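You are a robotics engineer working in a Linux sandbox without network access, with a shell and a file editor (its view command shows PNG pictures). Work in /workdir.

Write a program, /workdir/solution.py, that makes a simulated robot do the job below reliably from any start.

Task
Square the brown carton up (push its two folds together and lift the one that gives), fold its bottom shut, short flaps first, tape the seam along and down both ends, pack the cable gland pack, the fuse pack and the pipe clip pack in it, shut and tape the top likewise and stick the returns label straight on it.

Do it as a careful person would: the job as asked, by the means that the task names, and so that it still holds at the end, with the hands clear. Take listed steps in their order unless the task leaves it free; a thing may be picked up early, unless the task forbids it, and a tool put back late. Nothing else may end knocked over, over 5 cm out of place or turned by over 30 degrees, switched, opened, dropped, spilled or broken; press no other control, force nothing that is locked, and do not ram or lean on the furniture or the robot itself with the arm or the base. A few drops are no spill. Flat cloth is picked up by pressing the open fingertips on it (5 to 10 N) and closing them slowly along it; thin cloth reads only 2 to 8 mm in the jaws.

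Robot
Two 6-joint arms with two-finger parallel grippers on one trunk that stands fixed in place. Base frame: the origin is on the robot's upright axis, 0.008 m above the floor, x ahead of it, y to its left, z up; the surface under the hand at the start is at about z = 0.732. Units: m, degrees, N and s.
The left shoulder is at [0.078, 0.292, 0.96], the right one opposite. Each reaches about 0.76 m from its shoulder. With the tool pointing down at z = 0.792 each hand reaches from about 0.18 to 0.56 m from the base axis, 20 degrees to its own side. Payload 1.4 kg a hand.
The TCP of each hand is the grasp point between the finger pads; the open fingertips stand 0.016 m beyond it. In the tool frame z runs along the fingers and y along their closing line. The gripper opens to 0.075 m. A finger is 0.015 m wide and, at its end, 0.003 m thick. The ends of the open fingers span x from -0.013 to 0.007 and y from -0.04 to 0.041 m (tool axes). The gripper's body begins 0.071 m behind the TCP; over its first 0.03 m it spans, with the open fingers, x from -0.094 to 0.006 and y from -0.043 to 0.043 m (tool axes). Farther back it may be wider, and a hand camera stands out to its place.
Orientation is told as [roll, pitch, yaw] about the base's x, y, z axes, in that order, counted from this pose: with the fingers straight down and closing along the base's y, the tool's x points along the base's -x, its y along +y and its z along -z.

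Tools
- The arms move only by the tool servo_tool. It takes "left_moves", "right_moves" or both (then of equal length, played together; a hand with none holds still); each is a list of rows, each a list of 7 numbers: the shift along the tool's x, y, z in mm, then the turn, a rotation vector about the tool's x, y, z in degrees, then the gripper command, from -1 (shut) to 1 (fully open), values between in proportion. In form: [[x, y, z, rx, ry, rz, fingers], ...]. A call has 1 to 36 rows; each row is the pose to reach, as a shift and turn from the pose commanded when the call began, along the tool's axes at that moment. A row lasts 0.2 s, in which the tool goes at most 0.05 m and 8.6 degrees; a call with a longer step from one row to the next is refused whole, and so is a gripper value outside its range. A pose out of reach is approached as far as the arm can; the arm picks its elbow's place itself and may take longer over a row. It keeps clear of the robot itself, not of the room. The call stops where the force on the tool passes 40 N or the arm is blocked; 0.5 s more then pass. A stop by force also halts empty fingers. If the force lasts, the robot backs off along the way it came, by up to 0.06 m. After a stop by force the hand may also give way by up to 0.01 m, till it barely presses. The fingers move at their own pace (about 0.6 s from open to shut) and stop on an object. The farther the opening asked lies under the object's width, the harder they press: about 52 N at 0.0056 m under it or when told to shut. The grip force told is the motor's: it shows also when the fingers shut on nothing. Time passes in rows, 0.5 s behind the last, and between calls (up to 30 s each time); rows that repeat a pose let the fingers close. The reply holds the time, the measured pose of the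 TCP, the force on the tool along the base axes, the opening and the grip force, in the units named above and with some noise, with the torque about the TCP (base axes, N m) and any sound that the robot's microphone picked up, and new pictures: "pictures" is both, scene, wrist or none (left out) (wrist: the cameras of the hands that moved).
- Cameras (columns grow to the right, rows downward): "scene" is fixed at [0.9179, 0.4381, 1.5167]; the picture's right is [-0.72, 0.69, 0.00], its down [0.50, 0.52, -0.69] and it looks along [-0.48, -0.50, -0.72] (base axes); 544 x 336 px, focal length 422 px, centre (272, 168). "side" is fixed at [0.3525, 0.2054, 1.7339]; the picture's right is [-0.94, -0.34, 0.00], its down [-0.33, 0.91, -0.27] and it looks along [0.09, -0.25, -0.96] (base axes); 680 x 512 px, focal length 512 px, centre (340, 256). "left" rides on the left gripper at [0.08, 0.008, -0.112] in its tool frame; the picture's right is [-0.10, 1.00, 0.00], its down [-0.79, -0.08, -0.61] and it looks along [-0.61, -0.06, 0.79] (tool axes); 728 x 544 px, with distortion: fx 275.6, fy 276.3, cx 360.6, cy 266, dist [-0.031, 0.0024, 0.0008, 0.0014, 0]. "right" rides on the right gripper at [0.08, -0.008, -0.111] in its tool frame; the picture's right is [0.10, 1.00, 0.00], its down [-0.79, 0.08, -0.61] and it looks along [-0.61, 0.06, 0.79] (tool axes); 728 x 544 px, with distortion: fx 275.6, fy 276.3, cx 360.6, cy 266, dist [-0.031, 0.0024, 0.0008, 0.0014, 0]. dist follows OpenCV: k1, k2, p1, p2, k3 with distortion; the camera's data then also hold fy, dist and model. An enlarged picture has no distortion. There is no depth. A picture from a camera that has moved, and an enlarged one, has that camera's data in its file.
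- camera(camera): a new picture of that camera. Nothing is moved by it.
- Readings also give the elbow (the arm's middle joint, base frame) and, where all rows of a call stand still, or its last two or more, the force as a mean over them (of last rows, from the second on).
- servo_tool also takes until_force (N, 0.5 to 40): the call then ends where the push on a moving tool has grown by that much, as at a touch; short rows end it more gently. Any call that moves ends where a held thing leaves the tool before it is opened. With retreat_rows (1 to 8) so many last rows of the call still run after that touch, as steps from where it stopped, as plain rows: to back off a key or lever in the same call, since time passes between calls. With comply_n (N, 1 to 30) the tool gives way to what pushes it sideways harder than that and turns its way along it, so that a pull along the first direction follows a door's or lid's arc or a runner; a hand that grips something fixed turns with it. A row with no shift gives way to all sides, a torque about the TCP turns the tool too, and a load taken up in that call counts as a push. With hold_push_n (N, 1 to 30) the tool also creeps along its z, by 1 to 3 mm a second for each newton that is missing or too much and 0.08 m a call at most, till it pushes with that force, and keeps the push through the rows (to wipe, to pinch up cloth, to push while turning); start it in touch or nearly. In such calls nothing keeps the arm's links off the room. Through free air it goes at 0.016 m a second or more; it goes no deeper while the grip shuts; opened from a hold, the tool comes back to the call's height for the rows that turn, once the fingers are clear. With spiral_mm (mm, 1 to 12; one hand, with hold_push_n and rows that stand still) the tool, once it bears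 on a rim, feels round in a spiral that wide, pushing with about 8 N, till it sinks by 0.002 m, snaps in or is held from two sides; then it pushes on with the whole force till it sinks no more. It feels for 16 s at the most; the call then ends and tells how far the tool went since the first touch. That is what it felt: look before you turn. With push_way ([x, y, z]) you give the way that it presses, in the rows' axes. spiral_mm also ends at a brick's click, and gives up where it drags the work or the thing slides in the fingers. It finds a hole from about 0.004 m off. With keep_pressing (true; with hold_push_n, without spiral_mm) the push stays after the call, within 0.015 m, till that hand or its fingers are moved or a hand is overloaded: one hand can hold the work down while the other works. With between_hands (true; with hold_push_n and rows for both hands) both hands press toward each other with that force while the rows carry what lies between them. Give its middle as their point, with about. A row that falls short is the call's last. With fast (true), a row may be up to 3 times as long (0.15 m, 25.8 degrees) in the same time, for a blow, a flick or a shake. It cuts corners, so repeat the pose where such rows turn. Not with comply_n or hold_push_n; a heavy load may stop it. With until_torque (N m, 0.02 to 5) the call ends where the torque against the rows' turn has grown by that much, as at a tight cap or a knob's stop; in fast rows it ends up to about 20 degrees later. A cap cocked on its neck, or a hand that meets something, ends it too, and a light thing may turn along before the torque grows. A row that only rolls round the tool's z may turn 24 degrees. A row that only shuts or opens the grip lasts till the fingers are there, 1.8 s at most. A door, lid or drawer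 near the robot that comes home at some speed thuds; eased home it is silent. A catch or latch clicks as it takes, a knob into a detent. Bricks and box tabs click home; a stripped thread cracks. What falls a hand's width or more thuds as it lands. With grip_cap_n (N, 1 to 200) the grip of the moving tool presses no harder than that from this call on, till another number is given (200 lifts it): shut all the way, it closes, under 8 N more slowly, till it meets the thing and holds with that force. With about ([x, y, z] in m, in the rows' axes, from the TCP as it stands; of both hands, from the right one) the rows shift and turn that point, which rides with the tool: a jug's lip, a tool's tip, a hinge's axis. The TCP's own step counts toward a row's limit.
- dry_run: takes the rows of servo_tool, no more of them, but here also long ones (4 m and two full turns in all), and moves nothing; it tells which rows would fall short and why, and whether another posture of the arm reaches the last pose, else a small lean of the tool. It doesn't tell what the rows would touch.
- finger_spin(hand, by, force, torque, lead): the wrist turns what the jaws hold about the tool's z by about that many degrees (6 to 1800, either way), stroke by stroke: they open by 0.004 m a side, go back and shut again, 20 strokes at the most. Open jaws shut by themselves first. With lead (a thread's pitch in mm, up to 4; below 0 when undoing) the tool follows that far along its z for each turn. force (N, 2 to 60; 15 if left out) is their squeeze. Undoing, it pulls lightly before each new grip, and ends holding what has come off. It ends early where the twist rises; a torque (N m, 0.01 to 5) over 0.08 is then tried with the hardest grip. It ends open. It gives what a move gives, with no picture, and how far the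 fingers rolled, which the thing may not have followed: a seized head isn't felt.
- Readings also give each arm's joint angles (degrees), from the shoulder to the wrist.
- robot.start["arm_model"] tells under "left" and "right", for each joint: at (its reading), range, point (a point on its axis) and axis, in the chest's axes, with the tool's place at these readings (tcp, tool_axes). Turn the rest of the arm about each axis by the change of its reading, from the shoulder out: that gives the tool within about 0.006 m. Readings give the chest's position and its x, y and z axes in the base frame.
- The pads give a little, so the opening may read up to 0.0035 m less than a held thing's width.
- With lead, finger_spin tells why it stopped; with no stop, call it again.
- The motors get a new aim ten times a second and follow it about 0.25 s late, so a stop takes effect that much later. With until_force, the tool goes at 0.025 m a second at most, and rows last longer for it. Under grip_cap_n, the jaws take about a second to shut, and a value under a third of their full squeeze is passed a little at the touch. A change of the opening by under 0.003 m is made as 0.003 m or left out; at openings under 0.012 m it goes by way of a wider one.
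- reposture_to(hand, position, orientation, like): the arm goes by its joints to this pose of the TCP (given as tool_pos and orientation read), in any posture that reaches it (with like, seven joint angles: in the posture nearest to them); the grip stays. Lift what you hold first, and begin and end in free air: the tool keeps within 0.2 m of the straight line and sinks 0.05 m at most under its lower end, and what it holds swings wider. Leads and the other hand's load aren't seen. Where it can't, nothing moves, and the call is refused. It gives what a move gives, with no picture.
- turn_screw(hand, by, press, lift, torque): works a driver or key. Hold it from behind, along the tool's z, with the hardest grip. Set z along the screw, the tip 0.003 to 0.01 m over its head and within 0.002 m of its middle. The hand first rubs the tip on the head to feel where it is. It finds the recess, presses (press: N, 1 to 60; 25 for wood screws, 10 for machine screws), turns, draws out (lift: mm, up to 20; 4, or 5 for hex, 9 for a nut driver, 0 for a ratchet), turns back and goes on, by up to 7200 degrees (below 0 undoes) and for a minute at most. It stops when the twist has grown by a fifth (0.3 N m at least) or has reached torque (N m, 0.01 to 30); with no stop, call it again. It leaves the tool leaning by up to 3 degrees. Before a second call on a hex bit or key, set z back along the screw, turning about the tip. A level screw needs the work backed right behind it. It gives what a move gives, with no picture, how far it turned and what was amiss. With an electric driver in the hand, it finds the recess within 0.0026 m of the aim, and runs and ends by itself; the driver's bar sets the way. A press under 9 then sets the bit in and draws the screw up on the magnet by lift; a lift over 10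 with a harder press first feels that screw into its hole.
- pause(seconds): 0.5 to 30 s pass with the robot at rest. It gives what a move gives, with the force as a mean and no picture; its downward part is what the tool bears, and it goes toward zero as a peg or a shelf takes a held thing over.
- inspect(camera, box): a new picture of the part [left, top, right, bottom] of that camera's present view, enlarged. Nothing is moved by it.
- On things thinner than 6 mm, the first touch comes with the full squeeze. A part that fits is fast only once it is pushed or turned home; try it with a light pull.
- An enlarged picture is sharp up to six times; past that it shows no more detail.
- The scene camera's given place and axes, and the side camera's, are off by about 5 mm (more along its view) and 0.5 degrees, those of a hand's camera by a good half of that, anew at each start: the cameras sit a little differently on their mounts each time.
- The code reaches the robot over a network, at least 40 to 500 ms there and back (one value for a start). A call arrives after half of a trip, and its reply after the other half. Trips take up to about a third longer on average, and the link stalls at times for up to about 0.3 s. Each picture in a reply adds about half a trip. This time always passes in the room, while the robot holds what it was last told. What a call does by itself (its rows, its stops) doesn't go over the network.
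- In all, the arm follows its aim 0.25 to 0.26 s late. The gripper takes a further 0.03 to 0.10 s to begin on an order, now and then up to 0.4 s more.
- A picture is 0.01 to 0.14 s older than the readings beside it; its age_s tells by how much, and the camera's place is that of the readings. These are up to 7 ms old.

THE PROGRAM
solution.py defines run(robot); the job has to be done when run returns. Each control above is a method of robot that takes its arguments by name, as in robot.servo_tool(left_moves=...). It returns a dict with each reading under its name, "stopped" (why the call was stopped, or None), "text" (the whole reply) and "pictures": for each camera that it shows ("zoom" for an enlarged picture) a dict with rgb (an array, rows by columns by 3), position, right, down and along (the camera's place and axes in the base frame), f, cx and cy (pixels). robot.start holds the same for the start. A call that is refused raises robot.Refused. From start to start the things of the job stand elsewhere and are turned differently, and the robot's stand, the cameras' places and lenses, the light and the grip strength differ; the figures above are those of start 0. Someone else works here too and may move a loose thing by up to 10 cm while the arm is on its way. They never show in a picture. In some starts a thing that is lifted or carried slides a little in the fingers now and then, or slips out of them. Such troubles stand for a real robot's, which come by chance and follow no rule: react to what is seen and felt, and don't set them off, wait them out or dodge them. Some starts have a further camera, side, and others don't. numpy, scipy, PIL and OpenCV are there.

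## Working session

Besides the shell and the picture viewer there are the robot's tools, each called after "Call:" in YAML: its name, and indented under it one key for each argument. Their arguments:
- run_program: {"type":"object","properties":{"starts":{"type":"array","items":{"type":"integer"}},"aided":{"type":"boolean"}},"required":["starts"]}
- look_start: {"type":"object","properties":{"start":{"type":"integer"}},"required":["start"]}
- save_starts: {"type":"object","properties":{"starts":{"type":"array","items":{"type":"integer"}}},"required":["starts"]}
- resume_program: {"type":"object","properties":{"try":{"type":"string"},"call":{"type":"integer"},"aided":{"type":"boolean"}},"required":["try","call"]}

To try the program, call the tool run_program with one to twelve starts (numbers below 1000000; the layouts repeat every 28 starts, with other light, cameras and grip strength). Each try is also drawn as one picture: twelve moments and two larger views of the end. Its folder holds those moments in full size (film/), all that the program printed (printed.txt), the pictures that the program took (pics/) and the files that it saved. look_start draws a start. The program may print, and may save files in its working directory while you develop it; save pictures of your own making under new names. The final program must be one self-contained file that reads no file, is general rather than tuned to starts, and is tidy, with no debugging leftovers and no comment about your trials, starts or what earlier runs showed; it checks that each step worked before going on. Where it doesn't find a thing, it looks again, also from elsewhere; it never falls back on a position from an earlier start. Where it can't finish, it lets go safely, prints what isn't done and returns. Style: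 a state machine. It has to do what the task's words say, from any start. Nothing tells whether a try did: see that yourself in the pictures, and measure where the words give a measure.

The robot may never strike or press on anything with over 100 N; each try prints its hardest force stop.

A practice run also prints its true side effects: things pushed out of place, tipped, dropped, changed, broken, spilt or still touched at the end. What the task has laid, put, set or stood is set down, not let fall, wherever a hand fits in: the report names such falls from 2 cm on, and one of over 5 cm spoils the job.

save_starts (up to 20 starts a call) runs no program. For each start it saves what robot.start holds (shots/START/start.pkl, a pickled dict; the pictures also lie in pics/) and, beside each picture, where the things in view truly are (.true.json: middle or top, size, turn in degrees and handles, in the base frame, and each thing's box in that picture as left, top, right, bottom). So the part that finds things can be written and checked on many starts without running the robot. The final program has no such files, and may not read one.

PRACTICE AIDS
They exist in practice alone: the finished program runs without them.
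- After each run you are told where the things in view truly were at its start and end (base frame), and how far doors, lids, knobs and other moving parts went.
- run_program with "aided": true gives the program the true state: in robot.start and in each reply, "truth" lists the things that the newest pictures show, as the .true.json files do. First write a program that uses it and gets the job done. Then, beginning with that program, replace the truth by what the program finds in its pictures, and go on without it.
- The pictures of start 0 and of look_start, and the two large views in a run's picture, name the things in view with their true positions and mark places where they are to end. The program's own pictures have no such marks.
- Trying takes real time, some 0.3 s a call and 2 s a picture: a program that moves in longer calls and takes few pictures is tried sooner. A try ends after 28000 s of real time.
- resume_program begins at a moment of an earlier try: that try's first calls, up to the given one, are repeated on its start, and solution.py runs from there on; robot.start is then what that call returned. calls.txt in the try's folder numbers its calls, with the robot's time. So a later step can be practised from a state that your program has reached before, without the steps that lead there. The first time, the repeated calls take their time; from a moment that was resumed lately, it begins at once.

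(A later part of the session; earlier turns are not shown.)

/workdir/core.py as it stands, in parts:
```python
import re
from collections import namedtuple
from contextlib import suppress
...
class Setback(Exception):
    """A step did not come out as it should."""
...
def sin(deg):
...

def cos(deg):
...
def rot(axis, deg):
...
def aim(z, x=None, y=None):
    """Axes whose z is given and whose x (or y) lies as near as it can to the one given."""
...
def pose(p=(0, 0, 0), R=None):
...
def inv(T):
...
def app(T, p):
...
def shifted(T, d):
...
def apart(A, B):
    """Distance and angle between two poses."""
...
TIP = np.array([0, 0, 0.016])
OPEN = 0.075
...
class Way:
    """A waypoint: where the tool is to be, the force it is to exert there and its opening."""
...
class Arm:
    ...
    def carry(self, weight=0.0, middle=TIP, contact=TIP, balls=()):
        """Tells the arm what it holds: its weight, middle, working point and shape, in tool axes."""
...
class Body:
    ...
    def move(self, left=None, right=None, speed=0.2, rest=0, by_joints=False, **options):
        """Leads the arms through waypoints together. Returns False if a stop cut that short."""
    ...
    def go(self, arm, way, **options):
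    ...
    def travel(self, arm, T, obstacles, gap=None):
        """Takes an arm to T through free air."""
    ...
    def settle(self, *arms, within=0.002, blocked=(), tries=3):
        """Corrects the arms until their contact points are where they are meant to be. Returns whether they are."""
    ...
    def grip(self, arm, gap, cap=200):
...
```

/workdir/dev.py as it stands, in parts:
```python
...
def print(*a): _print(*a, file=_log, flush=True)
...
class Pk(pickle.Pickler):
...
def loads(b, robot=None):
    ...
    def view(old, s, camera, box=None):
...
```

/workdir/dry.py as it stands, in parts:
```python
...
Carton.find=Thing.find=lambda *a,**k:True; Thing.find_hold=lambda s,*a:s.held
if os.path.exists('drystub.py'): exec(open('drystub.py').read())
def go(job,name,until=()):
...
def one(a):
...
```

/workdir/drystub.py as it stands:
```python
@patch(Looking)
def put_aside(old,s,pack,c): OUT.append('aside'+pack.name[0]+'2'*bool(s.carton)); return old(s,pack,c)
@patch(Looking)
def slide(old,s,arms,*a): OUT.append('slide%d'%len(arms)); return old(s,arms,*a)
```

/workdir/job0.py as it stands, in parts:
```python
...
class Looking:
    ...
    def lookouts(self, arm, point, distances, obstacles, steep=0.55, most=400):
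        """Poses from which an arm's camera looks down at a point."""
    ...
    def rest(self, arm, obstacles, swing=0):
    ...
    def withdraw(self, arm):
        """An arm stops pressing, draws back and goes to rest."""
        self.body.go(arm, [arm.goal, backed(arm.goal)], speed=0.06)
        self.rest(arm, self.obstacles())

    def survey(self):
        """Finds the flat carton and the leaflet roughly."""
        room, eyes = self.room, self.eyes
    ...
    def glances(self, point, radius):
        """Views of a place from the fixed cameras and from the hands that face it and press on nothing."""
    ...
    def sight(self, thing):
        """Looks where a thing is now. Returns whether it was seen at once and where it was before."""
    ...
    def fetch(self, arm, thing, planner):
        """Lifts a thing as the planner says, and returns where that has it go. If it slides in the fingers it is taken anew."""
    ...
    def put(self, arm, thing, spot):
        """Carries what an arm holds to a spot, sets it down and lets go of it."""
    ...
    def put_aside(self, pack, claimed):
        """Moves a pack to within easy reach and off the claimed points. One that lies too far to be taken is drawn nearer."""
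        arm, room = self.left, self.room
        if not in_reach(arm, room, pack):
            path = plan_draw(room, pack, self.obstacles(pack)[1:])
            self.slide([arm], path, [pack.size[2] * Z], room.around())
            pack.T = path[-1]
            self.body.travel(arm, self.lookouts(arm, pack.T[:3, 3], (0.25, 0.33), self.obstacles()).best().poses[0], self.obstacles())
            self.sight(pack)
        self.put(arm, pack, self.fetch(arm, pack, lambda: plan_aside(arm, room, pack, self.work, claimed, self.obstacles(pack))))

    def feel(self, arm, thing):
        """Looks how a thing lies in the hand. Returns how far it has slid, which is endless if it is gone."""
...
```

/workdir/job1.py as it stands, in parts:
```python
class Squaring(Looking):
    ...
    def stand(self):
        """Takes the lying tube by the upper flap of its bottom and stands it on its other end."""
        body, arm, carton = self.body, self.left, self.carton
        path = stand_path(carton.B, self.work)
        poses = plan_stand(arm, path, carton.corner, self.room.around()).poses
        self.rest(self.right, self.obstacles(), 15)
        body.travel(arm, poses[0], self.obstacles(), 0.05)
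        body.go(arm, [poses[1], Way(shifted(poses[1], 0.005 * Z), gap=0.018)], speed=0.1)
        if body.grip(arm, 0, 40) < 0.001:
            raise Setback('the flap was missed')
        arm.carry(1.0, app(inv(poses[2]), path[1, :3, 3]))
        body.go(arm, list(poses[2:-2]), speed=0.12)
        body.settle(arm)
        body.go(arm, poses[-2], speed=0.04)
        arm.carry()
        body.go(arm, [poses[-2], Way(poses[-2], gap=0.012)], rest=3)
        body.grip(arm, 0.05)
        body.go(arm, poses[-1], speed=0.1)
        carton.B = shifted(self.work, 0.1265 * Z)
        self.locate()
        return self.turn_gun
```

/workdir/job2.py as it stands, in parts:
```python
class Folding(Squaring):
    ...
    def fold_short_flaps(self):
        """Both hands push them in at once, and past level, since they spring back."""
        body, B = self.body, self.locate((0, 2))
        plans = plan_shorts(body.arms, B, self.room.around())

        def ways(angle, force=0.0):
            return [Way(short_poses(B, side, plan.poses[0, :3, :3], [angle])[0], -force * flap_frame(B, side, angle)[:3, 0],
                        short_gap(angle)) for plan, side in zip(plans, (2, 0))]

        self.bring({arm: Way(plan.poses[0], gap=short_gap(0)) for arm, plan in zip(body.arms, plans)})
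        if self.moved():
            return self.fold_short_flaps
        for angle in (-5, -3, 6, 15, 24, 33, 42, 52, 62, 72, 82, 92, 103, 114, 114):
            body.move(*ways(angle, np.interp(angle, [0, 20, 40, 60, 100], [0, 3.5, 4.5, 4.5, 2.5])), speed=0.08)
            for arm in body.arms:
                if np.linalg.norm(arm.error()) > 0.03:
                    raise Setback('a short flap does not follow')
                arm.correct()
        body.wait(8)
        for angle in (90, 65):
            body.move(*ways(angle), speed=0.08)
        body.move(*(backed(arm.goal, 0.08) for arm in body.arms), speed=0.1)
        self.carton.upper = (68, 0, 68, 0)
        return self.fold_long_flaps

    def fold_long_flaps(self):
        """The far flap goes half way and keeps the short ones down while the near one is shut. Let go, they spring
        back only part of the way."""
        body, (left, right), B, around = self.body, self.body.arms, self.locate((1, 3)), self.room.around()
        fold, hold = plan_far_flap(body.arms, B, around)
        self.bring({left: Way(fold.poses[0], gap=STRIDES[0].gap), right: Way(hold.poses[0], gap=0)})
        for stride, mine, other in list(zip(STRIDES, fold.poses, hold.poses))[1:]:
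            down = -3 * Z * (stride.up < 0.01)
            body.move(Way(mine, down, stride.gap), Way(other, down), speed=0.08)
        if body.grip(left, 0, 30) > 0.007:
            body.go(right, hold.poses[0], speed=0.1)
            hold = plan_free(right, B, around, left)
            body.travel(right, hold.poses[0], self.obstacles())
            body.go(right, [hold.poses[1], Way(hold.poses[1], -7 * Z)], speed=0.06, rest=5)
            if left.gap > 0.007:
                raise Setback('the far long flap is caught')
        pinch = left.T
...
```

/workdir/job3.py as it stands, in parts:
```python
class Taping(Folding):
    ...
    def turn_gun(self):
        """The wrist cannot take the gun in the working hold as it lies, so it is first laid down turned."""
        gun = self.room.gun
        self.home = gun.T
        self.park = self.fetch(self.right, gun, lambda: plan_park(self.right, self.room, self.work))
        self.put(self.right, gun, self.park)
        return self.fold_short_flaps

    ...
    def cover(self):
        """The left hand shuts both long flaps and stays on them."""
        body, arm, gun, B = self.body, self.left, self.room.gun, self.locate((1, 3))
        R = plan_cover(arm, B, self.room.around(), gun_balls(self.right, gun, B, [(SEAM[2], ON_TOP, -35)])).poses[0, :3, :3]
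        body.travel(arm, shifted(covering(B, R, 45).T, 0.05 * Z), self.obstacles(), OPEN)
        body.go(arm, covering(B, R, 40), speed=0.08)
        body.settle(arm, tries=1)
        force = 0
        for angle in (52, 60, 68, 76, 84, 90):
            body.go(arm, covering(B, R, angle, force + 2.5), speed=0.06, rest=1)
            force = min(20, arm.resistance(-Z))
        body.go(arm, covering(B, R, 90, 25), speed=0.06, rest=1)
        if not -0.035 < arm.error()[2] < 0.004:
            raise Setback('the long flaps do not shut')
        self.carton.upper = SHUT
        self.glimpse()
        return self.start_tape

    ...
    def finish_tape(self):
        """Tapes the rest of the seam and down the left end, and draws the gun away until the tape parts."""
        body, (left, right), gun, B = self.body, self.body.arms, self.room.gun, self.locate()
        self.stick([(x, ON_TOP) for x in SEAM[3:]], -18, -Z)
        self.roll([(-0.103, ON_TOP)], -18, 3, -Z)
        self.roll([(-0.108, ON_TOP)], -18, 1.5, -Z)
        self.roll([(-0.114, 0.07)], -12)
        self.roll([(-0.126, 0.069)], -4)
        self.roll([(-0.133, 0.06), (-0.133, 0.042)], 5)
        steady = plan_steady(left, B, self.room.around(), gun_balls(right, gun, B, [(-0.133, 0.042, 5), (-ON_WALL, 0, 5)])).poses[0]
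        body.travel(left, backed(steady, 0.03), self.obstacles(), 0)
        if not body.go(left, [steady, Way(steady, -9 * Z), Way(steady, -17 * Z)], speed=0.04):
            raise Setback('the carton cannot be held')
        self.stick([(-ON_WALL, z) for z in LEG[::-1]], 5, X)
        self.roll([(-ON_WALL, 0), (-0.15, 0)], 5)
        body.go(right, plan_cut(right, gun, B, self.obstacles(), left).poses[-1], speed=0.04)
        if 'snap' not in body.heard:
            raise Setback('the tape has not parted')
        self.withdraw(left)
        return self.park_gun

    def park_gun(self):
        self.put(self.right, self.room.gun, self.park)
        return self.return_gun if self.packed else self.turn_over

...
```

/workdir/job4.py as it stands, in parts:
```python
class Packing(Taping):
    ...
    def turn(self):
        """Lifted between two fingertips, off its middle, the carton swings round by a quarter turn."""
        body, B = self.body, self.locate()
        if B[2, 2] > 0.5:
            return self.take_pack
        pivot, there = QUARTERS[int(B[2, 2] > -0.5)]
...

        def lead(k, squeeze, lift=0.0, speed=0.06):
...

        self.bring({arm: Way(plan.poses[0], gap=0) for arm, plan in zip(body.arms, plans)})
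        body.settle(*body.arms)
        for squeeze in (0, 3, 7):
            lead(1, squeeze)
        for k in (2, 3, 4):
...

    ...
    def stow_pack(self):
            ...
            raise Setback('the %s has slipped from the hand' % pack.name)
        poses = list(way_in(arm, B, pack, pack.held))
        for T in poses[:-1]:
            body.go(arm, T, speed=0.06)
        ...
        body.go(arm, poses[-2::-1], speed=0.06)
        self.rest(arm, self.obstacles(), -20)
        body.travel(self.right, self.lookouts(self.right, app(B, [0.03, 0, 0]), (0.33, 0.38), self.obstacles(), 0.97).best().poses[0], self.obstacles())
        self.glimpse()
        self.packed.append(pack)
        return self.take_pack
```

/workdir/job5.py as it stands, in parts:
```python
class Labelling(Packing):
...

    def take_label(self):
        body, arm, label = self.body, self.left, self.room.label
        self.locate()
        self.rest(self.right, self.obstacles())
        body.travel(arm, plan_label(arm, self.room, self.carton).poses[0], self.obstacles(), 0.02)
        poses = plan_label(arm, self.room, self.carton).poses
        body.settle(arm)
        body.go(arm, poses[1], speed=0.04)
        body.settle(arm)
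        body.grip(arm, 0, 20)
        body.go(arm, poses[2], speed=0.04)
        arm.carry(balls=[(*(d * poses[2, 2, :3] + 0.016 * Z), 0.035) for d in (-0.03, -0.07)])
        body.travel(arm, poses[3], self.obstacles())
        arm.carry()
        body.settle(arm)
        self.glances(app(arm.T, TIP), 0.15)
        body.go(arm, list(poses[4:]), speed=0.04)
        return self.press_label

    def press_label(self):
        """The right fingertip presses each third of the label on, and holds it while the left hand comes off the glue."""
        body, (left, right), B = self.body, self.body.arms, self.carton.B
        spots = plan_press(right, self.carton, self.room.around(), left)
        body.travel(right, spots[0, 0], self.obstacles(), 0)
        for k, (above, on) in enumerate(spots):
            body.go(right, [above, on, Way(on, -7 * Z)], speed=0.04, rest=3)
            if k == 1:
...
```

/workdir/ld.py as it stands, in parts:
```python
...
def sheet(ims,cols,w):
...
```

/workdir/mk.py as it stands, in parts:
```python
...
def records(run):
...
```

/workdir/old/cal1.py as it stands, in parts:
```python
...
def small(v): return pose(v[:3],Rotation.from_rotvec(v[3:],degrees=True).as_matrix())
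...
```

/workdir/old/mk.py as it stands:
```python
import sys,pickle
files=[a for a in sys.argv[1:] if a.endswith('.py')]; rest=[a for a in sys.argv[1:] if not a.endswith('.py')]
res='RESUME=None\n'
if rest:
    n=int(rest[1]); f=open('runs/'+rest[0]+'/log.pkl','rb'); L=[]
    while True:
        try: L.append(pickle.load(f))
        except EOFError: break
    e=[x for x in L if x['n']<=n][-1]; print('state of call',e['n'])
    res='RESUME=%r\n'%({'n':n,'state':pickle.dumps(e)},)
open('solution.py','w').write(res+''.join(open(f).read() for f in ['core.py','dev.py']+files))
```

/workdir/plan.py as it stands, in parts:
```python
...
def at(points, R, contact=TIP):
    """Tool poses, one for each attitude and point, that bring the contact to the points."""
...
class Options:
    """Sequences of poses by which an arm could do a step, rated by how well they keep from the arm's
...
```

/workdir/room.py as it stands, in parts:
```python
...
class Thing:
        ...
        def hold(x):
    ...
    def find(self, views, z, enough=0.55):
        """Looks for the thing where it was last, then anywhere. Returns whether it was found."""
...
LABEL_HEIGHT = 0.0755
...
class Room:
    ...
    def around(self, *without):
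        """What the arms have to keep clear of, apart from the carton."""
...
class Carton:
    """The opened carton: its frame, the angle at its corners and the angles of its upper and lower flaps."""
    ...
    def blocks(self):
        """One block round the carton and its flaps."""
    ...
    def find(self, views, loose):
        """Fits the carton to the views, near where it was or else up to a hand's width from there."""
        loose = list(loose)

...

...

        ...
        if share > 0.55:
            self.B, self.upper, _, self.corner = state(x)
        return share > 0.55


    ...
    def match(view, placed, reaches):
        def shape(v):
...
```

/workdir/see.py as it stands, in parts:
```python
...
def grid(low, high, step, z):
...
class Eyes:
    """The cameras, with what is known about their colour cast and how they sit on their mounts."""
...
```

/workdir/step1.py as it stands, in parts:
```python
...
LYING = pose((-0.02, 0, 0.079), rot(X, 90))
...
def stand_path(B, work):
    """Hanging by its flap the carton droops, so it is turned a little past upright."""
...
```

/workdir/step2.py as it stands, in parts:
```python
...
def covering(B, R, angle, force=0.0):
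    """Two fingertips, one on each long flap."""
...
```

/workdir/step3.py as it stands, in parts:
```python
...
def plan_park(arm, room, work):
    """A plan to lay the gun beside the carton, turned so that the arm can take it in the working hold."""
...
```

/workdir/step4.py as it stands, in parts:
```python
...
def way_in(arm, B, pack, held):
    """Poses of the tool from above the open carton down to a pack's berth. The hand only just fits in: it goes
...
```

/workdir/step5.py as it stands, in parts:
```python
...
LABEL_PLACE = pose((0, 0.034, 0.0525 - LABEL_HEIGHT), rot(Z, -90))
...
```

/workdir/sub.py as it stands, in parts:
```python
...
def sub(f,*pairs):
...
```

```bash
cd /workdir && python3 - <<'E'
from sub import *
sub('core.py','from collections import namedtuple','from collections import Counter, namedtuple')
sub('room.py','''near where it was or else up to a hand's width from there."""''','''near where it was or else up to a hand's width from there. Returns the
        share of its outline that agrees, or 0 if that is too small."""''','''            self.B, self.upper, _, self.corner = state(x)
        return share > 0.55''','''            self.B, self.upper, _, self.corner = state(x)
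        return share * (share > 0.55)''')
put('job0.py','''
    def glimpse(self, loose=(), others=()):
        """Looks at the carton from where the cameras are. It may also have come to rest in one of some other poses."""
        carton = self.carton
        views = self.glances(carton.B[:3, 3], 0.27)
        best = carton.find(views, loose)
        for other in [Carton(B, carton.corner, carton.upper, carton.lower) for B in others if best < 0.85]:
            share = other.find(views, loose)
            if share > best + 0.05:
                best, self.carton = share, other
        return best > 0

    def locate(self, loose=(), others=()):
        """Finds where the opened carton is, how square, and how its loose flaps stand."""
        for arm in (None, *self.body.arms):
            if arm and arm.force.any():
                continue
            if arm:
                self.look_at(arm, self.carton.B[:3, 3], (0.3, 0.36, 0.43))
            if self.glimpse(loose, others):
                return self.carton.B
        raise Setback('the carton is not as it should be')

    def moved(self):
        """Whether the carton is seen to have been moved since the last look."""
        was = self.carton.B
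        return not self.glimpse() or apart(was, self.carton.B)[0] > 0.007

    def look_at(self, arm, point, distances, steep=0.55):
        obstacles = self.obstacles()
        self.body.travel(arm, self.lookouts(arm, point, distances, obstacles, steep).best().poses[0], obstacles)
''')
sub('job0.py','self.body.travel(arm, self.lookouts(arm, pack.T[:3, 3], (0.25, 0.33), self.obstacles()).best().poses[0], self.obstacles())','self.look_at(arm, pack.T[:3, 3], (0.25, 0.33))')
sub('job1.py','''        path = stand_path(carton.B, self.work)
''','''        if carton.B[2, 2] > 0.5:
            return self.turn_gun
        path = stand_path(carton.B, self.work)
''','''        body.go(arm, [poses[1], Way(shifted(poses[1], 0.005 * Z)''','''        if self.moved():
            return self.stand
        body.go(arm, [poses[1], Way(shifted(poses[1], 0.005 * Z)''','''        self.locate()
        return self.turn_gun''','''        self.locate(others=[self.work @ LYING])
        return self.stand''')
sub('job2.py','''right: Way(hold.poses[0], gap=0)})
''','''right: Way(hold.poses[0], gap=0)})
        if self.moved():
            return self.fold_long_flaps
''')
sub('job3.py','''        self.home = gun.T
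        self.park = self.fetch(self.right, gun, lambda: plan_park(self.right, self.room, self.work))
''','''        self.park = self.fetch(self.right, gun, lambda: plan_park(self.right, self.room, self.work))
        self.home = gun.T if self.home is None else self.home
''','''        body.go(arm, covering(B, R, 40), speed=0.08)
''','''        if self.moved():
            return self.cover
        body.go(arm, covering(B, R, 40), speed=0.08)
''')
sub('job4.py','''        body.settle(*body.arms)
''','''        if self.moved():
            return self.turn
        body.settle(*body.arms)
''','''            self.rest(arm, self.obstacles())
        return self.turn
''','''            self.rest(arm, self.obstacles())
        self.locate(others=[pose((*self.carton.B[:2, 3], B[2, 3]), B[:3, :3])])
        return self.turn
''','''        body, B = self.body, self.locate()
        if B[2, 2] > 0.5:''','''        body, B = self.body, self.carton.B
        if B[2, 2] > 0.5:''','''        poses = list(way_in(arm, B, pack, pack.held))
''','''        if self.moved():
            return self.stow_pack
        poses = list(way_in(arm, B, pack, pack.held))
''','''        self.rest(arm, self.obstacles(), -20)
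        body.travel(self.right, self.lookouts(self.right, app(B, [0.03, 0, 0]), (0.33, 0.38), self.obstacles(), 0.97).best().poses[0], self.obstacles())
        self.glimpse()
        self.packed.append(pack)
        return self.take_pack
''','''        if not self.inside(pack):
            raise Setback('the %s is not in the carton' % pack.name)
        return self.take_pack

    def inside(self, pack):
        """Looks into the carton from above, and counts a pack as packed if it shows there."""
        self.rest(self.left, self.obstacles(), -20)
        self.look_at(self.right, app(self.carton.B, 0.03 * X), (0.33, 0.38), 0.97)
        amount = self.eyes.view('right').read(pack.colour, app(self.carton.B, grid((-0.1, -0.07), (0.1, 0.07), 0.005, 0)))[0]
        if amount.sum() * 0.005 ** 2 > 0.15 * pack.size[0] * pack.size[1]:
            self.packed.append(pack)
        return pack in self.packed
''')
put('step5.py','''
def label_way(room, carton):
    """The label's free end is lifted off the feeder, and laid down along an arc, since the rest of it droops."""
    taking = [room.label.T @ pose(d) for d in ((0, -0.035, 0), (0, 0, 0), (0, -0.03, 0.14))]
    laying = [carton.B @ LABEL_PLACE @ pose((0, 0.1 * (1 - cos(angle)), 0.1 * sin(angle) + up))
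              for angle, up in ((45, 0.05), (45, 0), (35, 0), (25, 0), (15, 0), (7, 0))]
    return np.array(taking + laying)


def plan_label(arm, room, carton):
    """How the tool pinches the label's free end."""
    ways = [(tilt, side, slant) for tilt in (25, 30, 35, 40) for side in (1, -1) for slant in range(-60, 61, 10)]
    holds = np.array([at([0, -0.044, LABEL_HEIGHT], aim(cos(tilt) * Y - sin(tilt) * Z, x=side * X) @ rot(Y, slant), TIP + 0.003 * X)
                      for tilt, side, slant in ways])
    plan = Options(arm, label_way(room, carton) @ holds, [room.around(room.label) + carton.blocks()] * 9, [0.02, 0.02] + [0] * 7,
                   np.array([((tilt - 30) / 15) ** 2 + (slant / 40) ** 2 for tilt, _, slant in ways])).best()
    return inv(room.label.T) @ plan.poses[1]
''')
put('job5.py','''
    def take_label(self):
        body, arm, room = self.body, self.left, self.room
        self.rest(self.right, self.obstacles())
        self.locate()
        held = plan_label(arm, room, self.carton)
        body.travel(arm, label_way(room, self.carton)[0] @ held, self.obstacles(), 0.02)
        if not self.sight(room.label):
            return self.take_label
        poses = label_way(room, self.carton) @ held
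        for T in poses[:2]:
            body.go(arm, T, speed=0.04)
            body.settle(arm)
        body.grip(arm, 0, 20)
        body.go(arm, poses[2], speed=0.04)
        self.glances(app(arm.T, TIP), 0.2)
        arm.carry(balls=[(*(d * poses[2, 2, :3] + 0.016 * Z), 0.035) for d in (-0.03, -0.07)])
        body.travel(arm, poses[3], self.obstacles())
        arm.carry()
        self.glimpse()
        poses = label_way(room, self.carton) @ held
        body.go(arm, poses[3], speed=0.06)
        body.settle(arm)
        body.go(arm, list(poses[4:]), speed=0.04)
        return self.press_label
''')
open('job9.py','w').write('''

# The states in their order. A setback sends the job back to the first one of its line.
STAGES = [('survey', 'measure'), ('arrange', 'square'), ('stand',), ('turn_gun',), ('fold_short_flaps',), ('fold_long_flaps',),
          ('take_gun', 'cover', 'start_tape', 'finish_tape'), ('park_gun',), ('turn_over',), ('turn',), ('take_pack', 'stow_pack'),
          ('return_gun',), ('take_label',), ('press_label',)]
MOST_ENTRIES, MOST_SETBACKS = 16, 3


class Job(Labelling):
    """The state machine. Each state is a method that returns the next one."""

    def run(self, state):
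        entries, setbacks = Counter(), Counter()
        while state:
            name = state.__name__
            entries[name] += 1
            try:
                if entries[name] > MOST_ENTRIES:
                    raise Setback('this step is not getting anywhere')
                state = self.enter(state)
            except Setback as setback:
                print('%s: %s' % (name, setback))
                setbacks[name] += 1
                self.recover()
                if setbacks[name] >= MOST_SETBACKS:
                    return
                state = getattr(self, next(stage[0] for stage in STAGES if name in stage))

    def enter(self, state):
        return state()

    def recover(self):
        """Both hands stop pressing, put back what they hold and come away. What they have lost is looked for."""
        body, room = self.body, self.room
        if self.work is None:
            return
        body.move(*(arm.T for arm in body.arms))
        for arm, things in ((self.right, [room.gun]), (self.left, room.packs)):
            thing = next((thing for thing in things if thing.held is not None), None)
            if thing and self.feel(arm, thing) < np.inf:
                self.put(arm, thing, thing.T)
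            arm.carry()
            if arm.gap > arm.order + 0.002:
                body.grip(arm, min(OPEN, arm.gap + 0.02))
            self.withdraw(arm)
            if thing and not (thing in room.packs and self.carton and self.inside(thing)):
                self.sight(thing)


def run(robot):
    job = Job(robot)
    job.run(job.survey)
''')
sub('job3.py','''        self.put(self.right, self.room.gun, self.park)
        return self.return_gun''','''        if self.room.gun.held is not None:
            self.put(self.right, self.room.gun, self.park)
        return self.return_gun''')
open('drystub.py','a').write('''
class _V:
    def read(s,c,p): return np.ones(p.shape[:-1]),np.ones(p.shape[:-1],bool)
Eyes.view=lambda *a,**k:_V()
''')
E
time python3 dry.py all
```

```text
0 press_label ok 9s asidec slide2
1 press_label ok 8s asidec slide2
2 press_label ok 9s asidec asidef slide2
3 press_label ok 9s asidep asidef slide2
4 press_label ok 7s asidec slide2
5 press_label ok 7s asidec slide2
6 press_label ok 6s 
7 press_label ok 8s asidef slide2 reach(let_go r -4) reach(travel r -1)
8 press_label ok 9s asidec slide2
9 press_label ok 6s slide2
10 press_label ok 7s asidec reach(let_go r -5) reach(travel r -2)
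11 press_label ok 8s asidec slide2 reach(let_go r -3)
12 press_label ok 7s slide2 reach(let_go r -2)
13 press_label ok 8s asidef slide2
14 press_label ok 8s asidec asidep slide2
15 press_label ok 6s 
16 press_label ok 8s asidef slide2
17 press_label ok 8s asidec slide2
18 press_label ok 7s asidef
19 press_label ok 6s 
20 press_label ok 7s slide2
21 press_label ok 7s slide2
22 press_label ok 7s slide2
23 press_label ok 7s slide2
24 press_label ok 9s asidec asidef slide2 reach(let_go r -6) reach(travel r -3)
25 press_label ok 9s asidef slide2
26 press_label ok 7s slide2
27 arrange SETBACK the left arm cannot reach ['arrange', '<lambda>', 'put_aside', 'put_aside', 'fetch', '<lambda>', 'plan_aside', 'plan_carry', 'rate_holds', '__init__'] 1s asidec
real	1m47.555s
user	3m7.408s
sys	0m16.581s
```

```bash
cd /workdir && python3 mk.py
```

```text
(no output)
```

Call:
run_program:
  starts: [34,36,53,47]
  aided: true

```text
start 34: the program ran to its end; ended at 816 s after 512 calls; force stops 0; side effects: pk glands was dropped, not set down; cable gland pack was let fall 6 cm into its place; pipe clip pack was let fall 3 cm into its place; picture: runs/093_start34/film.png
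truly, at the start (base frame, m): brown carton middle [0.503, -0.051, 0.735], turned -94.0 degrees; cable gland pack middle [0.375, 0.173, 0.753], turned -36.0 degrees; brown carton inside top [0.458, -0.047, 0.812], turned -94.0 degrees; fuse pack middle [0.494, 0.211, 0.743], turned -42.0 degrees; pipe clip pack middle [0.522, 0.359, 0.752], turned -63.0 degrees; returns label middle [0.668, 0.221, 0.808], turned -63.0 degrees; brown carton front bottom flap middle [0.414, -0.044, 0.735], turned to 0.0 degrees (shut 90.0, open 0.0); brown carton left bottom flap middle [0.421, -0.009, 0.741], turned to 0.0 degrees (shut 90.0, open 0.0); brown carton back bottom flap middle [0.403, -0.193, 0.744], turned to 0.0 degrees (shut 90.0, open 0.0); brown carton left wall middle [0.506, -0.016, 0.741], turned to 2.0 degrees (shut 90.0, open 0.0); brown carton back wall middle [0.491, -0.2, 0.744], turned to 178.0 degrees (shut 90.0, open 0.0); brown carton left top flap middle [0.59, -0.022, 0.741], turned to 0.0 degrees (shut 90.0, open 0.0); brown carton front top flap middle [0.591, -0.058, 0.735], turned to 0.0 degrees (shut 90.0, open 0.0); brown carton back top flap middle [0.58, -0.207, 0.744], turned to 0.0 degrees (shut 90.0, open 0.0); label feeder middle [0.691, 0.232, 0.771], turned -63.0 degrees
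truly, at the end (base frame, m): brown carton middle [0.593, -0.145, 0.786], turned -60.0 degrees; cable gland pack middle [0.542, -0.152, 0.76], turned -50.0 degrees; brown carton inside top [0.527, -0.183, 0.741], turned -60.0 degrees; fuse pack middle [0.444, 0.358, 0.743], turned 60.0 degrees; pipe clip pack middle [0.503, -0.202, 0.759], turned -56.0 degrees; returns label middle [0.668, 0.221, 0.808], turned -63.0 degrees; brown carton back top flap middle [0.463, -0.228, 0.874], turned to -1.5 degrees (shut 90.0, open 0.0); brown carton back wall middle [0.464, -0.227, 0.786], turned to 92.6 degrees (shut 90.0, open 0.0); brown carton left top flap middle [0.481, -0.103, 0.867], turned to 24.1 degrees (shut 90.0, open 0.0); brown carton right top flap middle [0.589, -0.291, 0.869], turned to -13.6 degrees (shut 90.0, open 0.0); brown carton front top flap middle [0.593, -0.145, 0.874], turned to 0.7 degrees (shut 90.0, open 0.0); brown carton left wall middle [0.472, -0.089, 0.786], turned to 87.4 degrees (shut 90.0, open 0.0); brown carton back bottom flap middle [0.497, -0.208, 0.735], turned to 90.1 degrees (shut 90.0, open 0.0); brown carton right wall middle [0.584, -0.283, 0.786], turned to 87.4 degrees (shut 90.0, open 0.0); brown carton left bottom flap middle [0.493, -0.122, 0.739], turned to 89.8 degrees (shut 90.0, open 0.0); blue tape gun middle [0.519, -0.486, 0.762], turned 50.0 degrees
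truly, parts that move: brown carton front bottom flap turns from 90 (shut) to 0 (open) degrees: 0 at the start, -2.7 to 90.3 on the way, 90.1 at the end; brown carton left bottom flap turns from 90 (shut) to 0 (open) degrees: 0 at the start, 0 to 112.9 on the way, 89.8 at the end; brown carton back bottom flap turns from 90 (shut) to 0 (open) degrees: 0 at the start, -7.2 to 90.3 on the way, 90.1 at the end; brown carton left wall turns from 90 (shut) to 0 (open) degrees: 2 at the start, 2 to 135 on the way, 87.4 at the end; brown carton back wall turns from 90 (shut) to 0 (open) degrees: 178 at the start, 45 to 178 on the way, 92.6 at the end; brown carton left top flap turns from 90 (shut) to 0 (open) degrees: 0 at the start, 0 to 42 on the way, 24.1 at the end; brown carton front top flap turns from 90 (shut) to 0 (open) degrees: 0 at the start, -2.5 to 5.8 on the way, 0.7 at the end; brown carton back top flap turns from 90 (shut) to 0 (open) degrees: 0 at the start, -2.3 to 5.9 on the way, -1.5 at the end

start 36: the program ran to its end; ended at 377 s after 247 calls; force stops 0; side effects: none; picture: runs/093_start36/film.png
truly, at the start (base frame, m): brown carton middle [0.355, 0.005, 0.738], turned -73.0 degrees; cable gland pack middle [0.27, 0.205, 0.756], turned -87.0 degrees; brown carton inside top [0.313, -0.009, 0.815], turned -73.0 degrees; fuse pack middle [0.366, 0.348, 0.746], turned 54.0 degrees; pipe clip pack middle [0.441, 0.25, 0.755], turned -70.0 degrees; returns label middle [0.556, 0.269, 0.812], turned -81.0 degrees; brown carton left bottom flap middle [0.264, 0.013, 0.745], turned to 0.0 degrees (shut 90.0, open 0.0); brown carton front bottom flap middle [0.27, -0.022, 0.738], turned to 0.0 degrees (shut 90.0,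 open 0.0); brown carton left wall middle [0.345, 0.038, 0.745], turned to 2.0 degrees (shut 90.0, open 0.0); brown carton back bottom flap middle [0.315, -0.165, 0.747], turned to 0.0 degrees (shut 90.0, open 0.0); brown carton back wall middle [0.4, -0.138, 0.747], turned to 178.0 degrees (shut 90.0, open 0.0); brown carton left top flap middle [0.426, 0.064, 0.745], turned to 0.0 degrees (shut 90.0, open 0.0); brown carton front top flap middle [0.44, 0.031, 0.738], turned to 0.0 degrees (shut 90.0, open 0.0); brown carton right wall middle [0.41, -0.172, 0.741], turned to 2.0 degrees (shut 90.0, open 0.0); brown carton back top flap middle [0.485, -0.112, 0.747], turned to 0.0 degrees (shut 90.0, open 0.0); label feeder middle [0.582, 0.273, 0.774], turned -81.0 degrees
truly, at the end (base frame, m): brown carton middle [0.364, -0.195, 0.85], turned -128.0 degrees; cable gland pack middle [0.238, 0.206, 0.756], turned -64.0 degrees; brown carton inside top [0.446, -0.163, 0.849], turned -128.0 degrees; fuse pack middle [0.366, 0.348, 0.746], turned 54.0 degrees; pipe clip pack middle [0.434, 0.263, 0.755], turned -82.0 degrees; returns label middle [0.556, 0.269, 0.812], turned -81.0 degrees; brown carton left wall middle [0.412, -0.134, 0.962], turned to 90.6 degrees (shut 90.0, open 0.0); brown carton left bottom flap middle [0.452, -0.166, 0.924], turned to 83.9 degrees (shut 90.0, open 0.0); brown carton front bottom flap middle [0.435, -0.249, 0.85], turned to 3.6 degrees (shut 90.0, open 0.0); brown carton left top flap middle [0.346, -0.081, 0.962], turned to 0.4 degrees (shut 90.0, open 0.0); brown carton front top flap middle [0.294, -0.141, 0.85], turned to -0.9 degrees (shut 90.0, open 0.0); brown carton back bottom flap middle [0.518, -0.139, 0.85], turned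 to 20.9 degrees (shut 90.0, open 0.0); brown carton right bottom flap middle [0.452, -0.169, 0.776], turned to 80.3 degrees (shut 90.0, open 0.0); brown carton back wall middle [0.459, -0.075, 0.85], turned to 89.4 degrees (shut 90.0, open 0.0); brown carton back top flap middle [0.389, -0.02, 0.85], turned to 1.0 degrees (shut 90.0, open 0.0); brown carton right wall middle [0.411, -0.136, 0.738], turned to 90.6 degrees (shut 90.0, open 0.0)
truly, parts that move: brown carton left bottom flap turns from 90 (shut) to 0 (open) degrees: 0 at the start, 0 to 114.6 on the way, 83.9 at the end; brown carton front bottom flap turns from 90 (shut) to 0 (open) degrees: 0 at the start, -6.1 to 15.7 on the way, 3.6 at the end; brown carton left wall turns from 90 (shut) to 0 (open) degrees: 2 at the start, 2 to 135 on the way, 90.6 at the end; brown carton back bottom flap turns from 90 (shut) to 0 (open) degrees: 0 at the start, -9.1 to 55.5 on the way, 20.9 at the end; brown carton back wall turns from 90 (shut) to 0 (open) degrees: 178 at the start, 45 to 178 on the way, 89.4 at the end; brown carton left top flap turns from 90 (shut) to 0 (open) degrees: 0 at the start, 0 to 0.4 on the way, 0.4 at the end; brown carton front top flap turns from 90 (shut) to 0 (open) degrees: 0 at the start, -1.3 to 2.4 on the way, -0.9 at the end; brown carton right wall turns from 90 (shut) to 0 (open) degrees: 2 at the start, 2 to 135 on the way, 90.6 at the end

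start 53: the program ran to its end; ended at 337 s after 224 calls; force stops 1, the hardest at 40 N; side effects: none; picture: runs/093_start53/film.png
truly, at the start (base frame, m): brown carton middle [0.392, -0.165, 0.745], turned -102.0 degrees; cable gland pack middle [0.598, 0.221, 0.763], turned 178.0 degrees; brown carton inside top [0.348, -0.155, 0.821], turned -102.0 degrees; fuse pack middle [0.456, -0.01, 0.753], turned -13.0 degrees; pipe clip pack middle [0.581, 0.022, 0.762], turned 168.0 degrees; returns label middle [0.698, -0.005, 0.818], turned -101.0 degrees; brown carton left wall middle [0.399, -0.13, 0.751], turned to 2.0 degrees (shut 90.0, open 0.0); brown carton front bottom flap middle [0.305, -0.146, 0.745], turned to 0.0 degrees (shut 90.0, open 0.0); brown carton left bottom flap middle [0.316, -0.112, 0.751], turned to 0.0 degrees (shut 90.0, open 0.0); brown carton back wall middle [0.36, -0.311, 0.754], turned to 178.0 degrees (shut 90.0, open 0.0); brown carton back bottom flap middle [0.273, -0.293, 0.754], turned to 0.0 degrees (shut 90.0, open 0.0); brown carton left top flap middle [0.482, -0.148, 0.751], turned to 0.0 degrees (shut 90.0, open 0.0); brown carton front top flap middle [0.479, -0.183, 0.745], turned to 0.0 degrees (shut 90.0, open 0.0); brown carton back top flap middle [0.447, -0.33, 0.754], turned to 0.0 degrees (shut 90.0, open 0.0)
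truly, at the end (base frame, m): brown carton middle [0.514, -0.171, 0.867], turned -44.0 degrees; cable gland pack middle [0.598, 0.221, 0.763], turned 178.0 degrees; brown carton inside top [0.558, -0.127, 0.931], turned -44.0 degrees; fuse pack middle [0.507, 0.336, 0.753], turned 105.0 degrees; pipe clip pack middle [0.581, 0.022, 0.762], turned 168.0 degrees; returns label middle [0.698, -0.005, 0.818], turned -101.0 degrees; brown carton front bottom flap middle [0.499, -0.189, 0.953], turned to 0.7 degrees (shut 90.0, open 0.0); brown carton left bottom flap middle [0.471, -0.057, 0.972], turned to -0.2 degrees (shut 90.0, open 0.0); blue tape gun middle [0.341, -0.501, 0.772], turned 39.0 degrees; brown carton right bottom flap middle [0.631, -0.213, 0.967], turned to 0.0 degrees (shut 90.0, open 0.0); brown carton left wall middle [0.486, -0.039, 0.891], turned to 90.3 degrees (shut 90.0, open 0.0); brown carton front top flap middle [0.53, -0.151, 0.782], turned to 2.0 degrees (shut 90.0, open 0.0); brown carton back bottom flap middle [0.612, -0.073, 0.995], turned to -20.9 degrees (shut 90.0, open 0.0); brown carton right wall middle [0.646, -0.195, 0.885], turned to 90.3 degrees (shut 90.0, open 0.0); brown carton left top flap middle [0.501, -0.022, 0.809], turned to 0.9 degrees (shut 90.0, open 0.0); brown carton back wall middle [0.617, -0.064, 0.908], turned to 89.7 degrees (shut 90.0, open 0.0)
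truly, parts that move: brown carton left wall turns from 90 (shut) to 0 (open) degrees: 2 at the start, 2 to 135 on the way, 90.3 at the end; brown carton front bottom flap turns from 90 (shut) to 0 (open) degrees: 0 at the start, 0 to 0.7 on the way, 0.7 at the end; brown carton left bottom flap turns from 90 (shut) to 0 (open) degrees: 0 at the start, -0.2 to 0 on the way, -0.2 at the end; brown carton back wall turns from 90 (shut) to 0 (open) degrees: 178 at the start, 45 to 178 on the way, 89.7 at the end; brown carton back bottom flap turns from 90 (shut) to 0 (open) degrees: 0 at the start, -56.7 to 0 on the way, -20.9 at the end; brown carton left top flap turns from 90 (shut) to 0 (open) degrees: 0 at the start, 0 to 0.9 on the way, 0.9 at the end; brown carton front top flap turns from 90 (shut) to 0 (open) degrees: 0 at the start, 0 to 9.1 on the way, 2 at the end; brown carton back top flap turns from 90 (shut) to 0 (open) degrees: 0 at the start, 0 to 0.1 on the way, 0.1 at the end

start 47: the program ran to its end; ended at 1113 s after 675 calls; force stops 0; side effects: none; picture: runs/093_start47/film.png
truly, at the start (base frame, m): brown carton middle [0.483, -0.108, 0.741], turned -93.0 degrees; cable gland pack middle [0.333, 0.147, 0.759], turned -81.0 degrees; brown carton inside top [0.438, -0.106, 0.818], turned -93.0 degrees; fuse pack middle [0.45, 0.123, 0.749], turned -141.0 degrees; pipe clip pack middle [0.387, 0.307, 0.758], turned -129.0 degrees; returns label middle [0.557, 0.201, 0.814], turned -91.0 degrees; brown carton left bottom flap middle [0.399, -0.069, 0.747], turned to 0.0 degrees (shut 90.0, open 0.0); brown carton front bottom flap middle [0.394, -0.104, 0.741], turned to 0.0 degrees (shut 90.0, open 0.0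); brown carton back bottom flap middle [0.387, -0.254, 0.75], turned to 0.0 degrees (shut 90.0, open 0.0); brown carton left wall middle [0.484, -0.073, 0.747], turned to 2.0 degrees (shut 90.0, open 0.0); brown carton right bottom flap middle [0.389, -0.289, 0.744], turned to -0.0 degrees (shut 90.0, open 0.0); brown carton back wall middle [0.476, -0.258, 0.75], turned to 178.0 degrees (shut 90.0, open 0.0); brown carton right wall middle [0.474, -0.293, 0.744], turned to 2.0 degrees (shut 90.0, open 0.0); brown carton left top flap middle [0.569, -0.077, 0.747], turned to 0.0 degrees (shut 90.0, open 0.0); brown carton front top flap middle [0.571, -0.112, 0.741], turned to 0.0 degrees (shut 90.0, open 0.0); brown carton back top flap middle [0.565, -0.262, 0.75], turned to 0.0 degrees (shut 90.0, open 0.0)
truly, at the end (base frame, m): brown carton middle [0.487, -0.087, 0.792], turned -47.0 degrees; cable gland pack middle [0.486, -0.145, 0.766], turned -47.0 degrees; brown carton inside top [0.43, -0.14, 0.747], turned -47.0 degrees; fuse pack middle [0.47, -0.183, 0.796], turned 132.0 degrees; pipe clip pack middle [0.442, -0.195, 0.765], turned 131.0 degrees; returns label middle [0.46, -0.115, 0.844], turned -137.0 degrees; brown carton back top flap middle [0.406, -0.17, 0.842], turned to 90.2 degrees (shut 90.0, open 0.0); brown carton back wall middle [0.378, -0.196, 0.792], turned to 92.1 degrees (shut 90.0, open 0.0); brown carton right top flap middle [0.481, -0.197, 0.838], turned to 89.9 degrees (shut 90.0, open 0.0); brown carton left top flap middle [0.383, -0.087, 0.838], turned to 89.9 degrees (shut 90.0, open 0.0); brown carton front top flap middle [0.459, -0.114, 0.842], turned to 90.1 degrees (shut 90.0, open 0.0); brown carton right wall middle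 [0.508, -0.224, 0.792], turned to 87.9 degrees (shut 90.0, open 0.0); brown carton back bottom flap middle [0.406, -0.17, 0.741], turned to 90.0 degrees (shut 90.0, open 0.0); brown carton left wall middle [0.356, -0.06, 0.792], turned to 87.9 degrees (shut 90.0, open 0.0); brown carton left bottom flap middle [0.383, -0.087, 0.745], turned to 89.7 degrees (shut 90.0, open 0.0); brown carton front bottom flap middle [0.459, -0.114, 0.741], turned to 90.0 degrees (shut 90.0, open 0.0)
truly, parts that move: brown carton left bottom flap turns from 90 (shut) to 0 (open) degrees: 0 at the start, 0 to 115 on the way, 89.7 at the end; brown carton front bottom flap turns from 90 (shut) to 0 (open) degrees: 0 at the start, 0 to 90.3 on the way, 90 at the end; brown carton back bottom flap turns from 90 (shut) to 0 (open) degrees: 0 at the start, -7.6 to 90.3 on the way, 90 at the end; brown carton left wall turns from 90 (shut) to 0 (open) degrees: 2 at the start, 2 to 135 on the way, 87.9 at the end; brown carton right bottom flap turns from 90 (shut) to 0 (open) degrees: -0 at the start, -0 to 112.3 on the way, 89.7 at the end; brown carton back wall turns from 90 (shut) to 0 (open) degrees: 178 at the start, 45 to 178 on the way, 92.1 at the end; brown carton right wall turns from 90 (shut) to 0 (open) degrees: 2 at the start, 2 to 135 on the way, 87.9 at the end; brown carton left top flap turns from 90 (shut) to 0 (open) degrees: 0 at the start, 0 to 118.5 on the way, 89.9 at the end
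```

```bash
cd /workdir && cat > sm <<'E'
#!/usr/bin/env python3
"""sm RUN[_start] [n]: states and the first n events of each start"""
import sys,glob,re
for f in sorted(glob.glob('runs/'+sys.argv[1].replace('_','_start')+'*/log.txt')):
    out=[]; st=''; k=0; N=int((sys.argv[2:] or [4])[0]); last=''
    for l in open(f):
        w=l.split()
        if l.startswith('= end'): out.append('END in %s %s'%(last,' '.join(w[2:4])))
        elif l[0]=='=': st=last='%s@%s'%(w[2],w[1])
        elif l[0]=='!' and 'snap' not in l or re.match(r'\w*Error',l):
            k+=1
            if k<=N or 'Error' in l: out.append((st+' ' if st else '')+re.sub(r"; the commanded.*|stopped in |'|:\d{3,4}",'',l.strip())[:130]); st=''
    print(f.split('start')[1].split('/')[0]+': '+' | '.join(out),'(%d events)'%k)
E
chmod +x sm; ./sm 093 6
```

```text
34: fold_long_flaps@155 !STOP 169 row 5 (left hand): the held thing left the tool | stow_pack@351 !STOP 370 row 1 (left hand): the arm was blocked | stow_pack@389 !reach 395 left [ 28.  62.  14.  50.  67. -23.] | !reach 400 left [45. 71. 14. 39. 75. -2.] | !reach 401 left [45. 72. 14. 46. 75. -2.] | !reach 402 left [45. 72. 14. 46. 75. -2.] | END in take_pack@481 512 827s (22 events)
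36: square@66 !reach 94 right [ -4.  61.  35.  93.  36. -34.] | !SHORT 94 right row 3 (row 3: joint 4 at its end (1 is at the shoulder); short by 0.009 m and 0.0 degrees) | stand@98 !reach 99 right [ -1.  52.  44.  90.  42. -29.] | fold_long_flaps@173 !STOP 187 row 6 (left hand): the held thing left the tool | !SETBACK 202 a long flap is caught [fold_long_flaps, shut_flap] | fold_long_flaps@208 !SETBACK 222 the carton is not as it should be [fold_long_flaps, locate] | END in fold_long_flaps@228 247 385s (7 events)
47: fold_long_flaps@157 !STOP 171 row 5 (left hand): the held thing left the tool | fold_long_flaps@472 !STOP 486 row 6 (left hand): the held thing left the tool | END in press_label@657 675 1287s (2 events)
53: stand@109 !STOP 119 row 20 (left hand): the force on the tool passed its limit at 40 N (the readings are from after the stop) | !SETBACK 138 the carton is not as it should be [stand, locate] | fold_short_flaps@167 !SETBACK 181 the carton is not as it should be [fold_short_flaps, locate] | fold_short_flaps@186 !SETBACK 200 the carton is not as it should be [fold_short_flaps, locate] | fold_short_flaps@205 !SETBACK 219 the carton is not as it should be [fold_short_flaps, locate] | END in fold_short_flaps@205 224 334s (5 events)
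```

```bash
cd /workdir && mkdir -p old/v93 && cp core.py plan.py see.py room.py step?.py job?.py old/v93/ && cat > t.py <<'E'
exec(open('ld.py').read())
V=[(n,loads(b)) for k,n,b in mk.records('093_start47') if k=='view' and n>640]
print([(n,e['camera']) for n,e in V])
sheet([e['view'].rgb.clip(0,255).astype('u1')[...,::-1] for n,e in V][-10:],5,310)
E
python3 t.py
```

```text
[(641, 'right'), (647, 'scene'), (648, 'side'), (649, 'left'), (651, 'scene'), (652, 'side'), (653, 'left'), (654, 'right'), (672, 'scene'), (673, 'side'), (674, 'left'), (675, 'right')]
```

View /workdir/v/m.png

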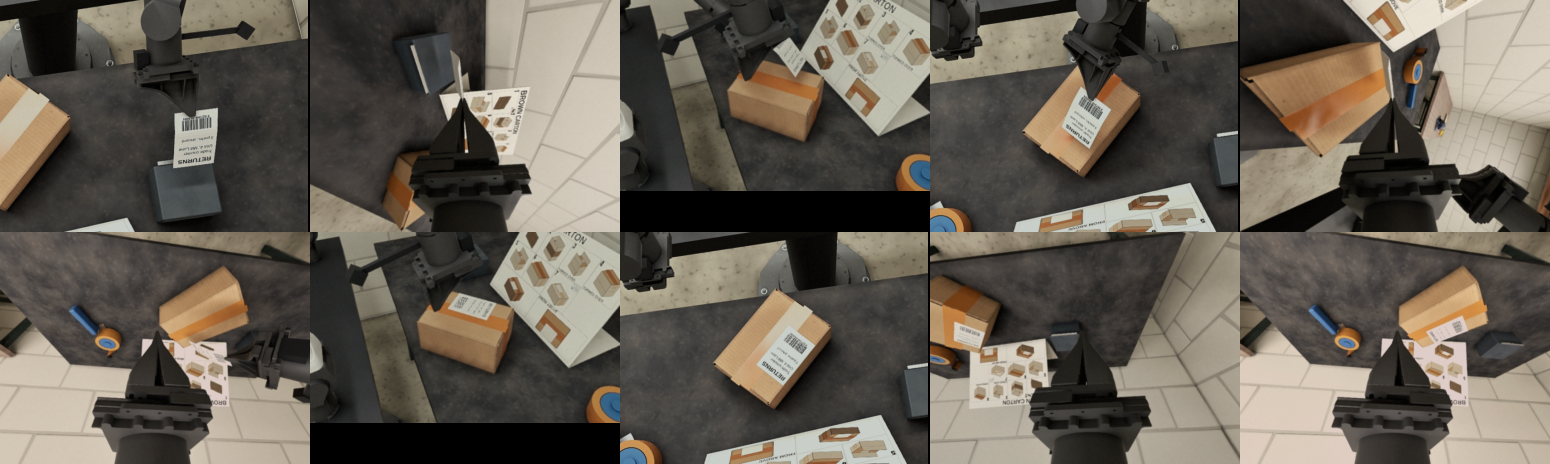

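```bash
cd /workdir && ./lg 093_53 106 124 peFg | cut -c1-1800; echo; ./lg 093_36 173 203 eg | cut -c1-2600
```

```text
~ 116 carton 0.9320809248554913 4 share 0.93 370,-220,823 y-103.2 c92 0,0,0,0 w92 @380,-220,822 y-103 t0 | 117 stand lp270,-209,900 -3,0,-3 F3,-4,-1 g18 | 118 grip lp270,-211,912 -3,-2,9 F3,-4,-2 g3 w91 bb-8 @378,-220,823 t2 | !STOP 119 stopped in row 20 (left hand): the force on the tool passed its limit at 40 N (the readings are from after the stop); the commanded pose is now the me | 120 stand lp371,-190,1003 0,0,0 F0,0,-1 g3 w98 bb-57 @400,-176,862 y-81 t24 | 121 lp532,-103,1013 11,-7,45 F2,-2,-6 g3 w110 bb-33 @514,-132,884 y-50 t60 | 122 lp530,-100,998 8,-4,30 F0,0,-4 g12 w107 bb-21 @520,-130,884 t62 | 123 grip lp530,-101,996 9,-4,28 F0,0,-4 g50 bb-20 ft9 @528,-124,884 t66 | 124 stand lp486,-53,1004 -3,1,-9 F-1,2,2 g50 w98 bb-21 ft3 @538,-127,890 y-45 t62 | ~ 128 carton 0.0 4 share 0.16 450,-140,871 y-50.0 c92 0,0,0,0 | ~ 128 carton 0.0 4 share 0.12 437,-125,823 y-50.0 c92 0,0,0,0

173 fold_short_flaps l-3,0,-3 g44 r-4,6,-4 g44 w88 lb69 rb68 @464,-118,863 y-41 t90 | = 173 fold_long_flaps 277s wall 88 lbf=69 rbf=68 @464,-118,863 y-41 t90 | ~ 177 carton 0.7729196050775741 4 share 0.77 457,-122,864 y-41.2 c89 68,-4,68,0 | ~ 183 carton 0.796711509715994 4 share 0.80 457,-121,864 y-41.5 c87 68,-4,68,0 | 184 fold_long_flaps l1,0,-1 g65 r0,7,-4 g0 | 185 l-2,1,-5 g65 r-5,6,-11 g0 lb99 rb100 | 186 l2,5,-2 g36 r-4,6,-11 g0 bb10 lb96 @465,-118,863 y-42 | !STOP 187 stopped in row 6 (left hand): the held thing left the tool; the commanded pose is now the measured one | 188 l1,4,1 g10 r-4,3,-11 g0 w87 bb49 lb89 rb106 @466,-124,868 y-40 | 189 grip l0,3,-1 g4 bb55 lb90 rb107 @466,-123,868 | 190 fold_long_flaps l-1,-1,-2 g4 r-2,1,-4 g0 ft2 rb89 @465,-125,869 | ~ 194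 carton 0.5608108108108109 3 share 0.56 458,-129,864 y-40.7 c86 90,57,90,0 lb91 | 195 shut_flap r-2,0,-3 g0 | 196 settle r1,-1,0 g0 | 197 shut_flap l-3,-3,-1 g3 r4,1,3 g0 fb4 | 198 l-4,-3,-1 g3 r4,1,2 g0 fb6 | 199 l-4,-4,-1 g3 r1,0,-2 g0 bb56 fb10 | 200 l-4,-4,-1 g3 r-1,-1,-5 g0 fb14 @465,-124,869 | 201 l-3,-3,-2 g3 r-6,-2,-12 g0 bb55 bt2 fb16 lb90 @468,-120,867 y-39 | 202 l-3,-2,-5 g3 r-12,-7,-26 g0 w88 bb53 fb15 @471,-115,863 y-36 | !SETBACK 202 a long flap is caught ['fold_long_flaps:1886', 'shut_flap:1918'] | fold_long_flaps: a long flap is caught | 203 recover l4,7,4 g3 r-7,-5,-7 g0 bb52 fb4 lb89 @471,-114,863 y-37
```

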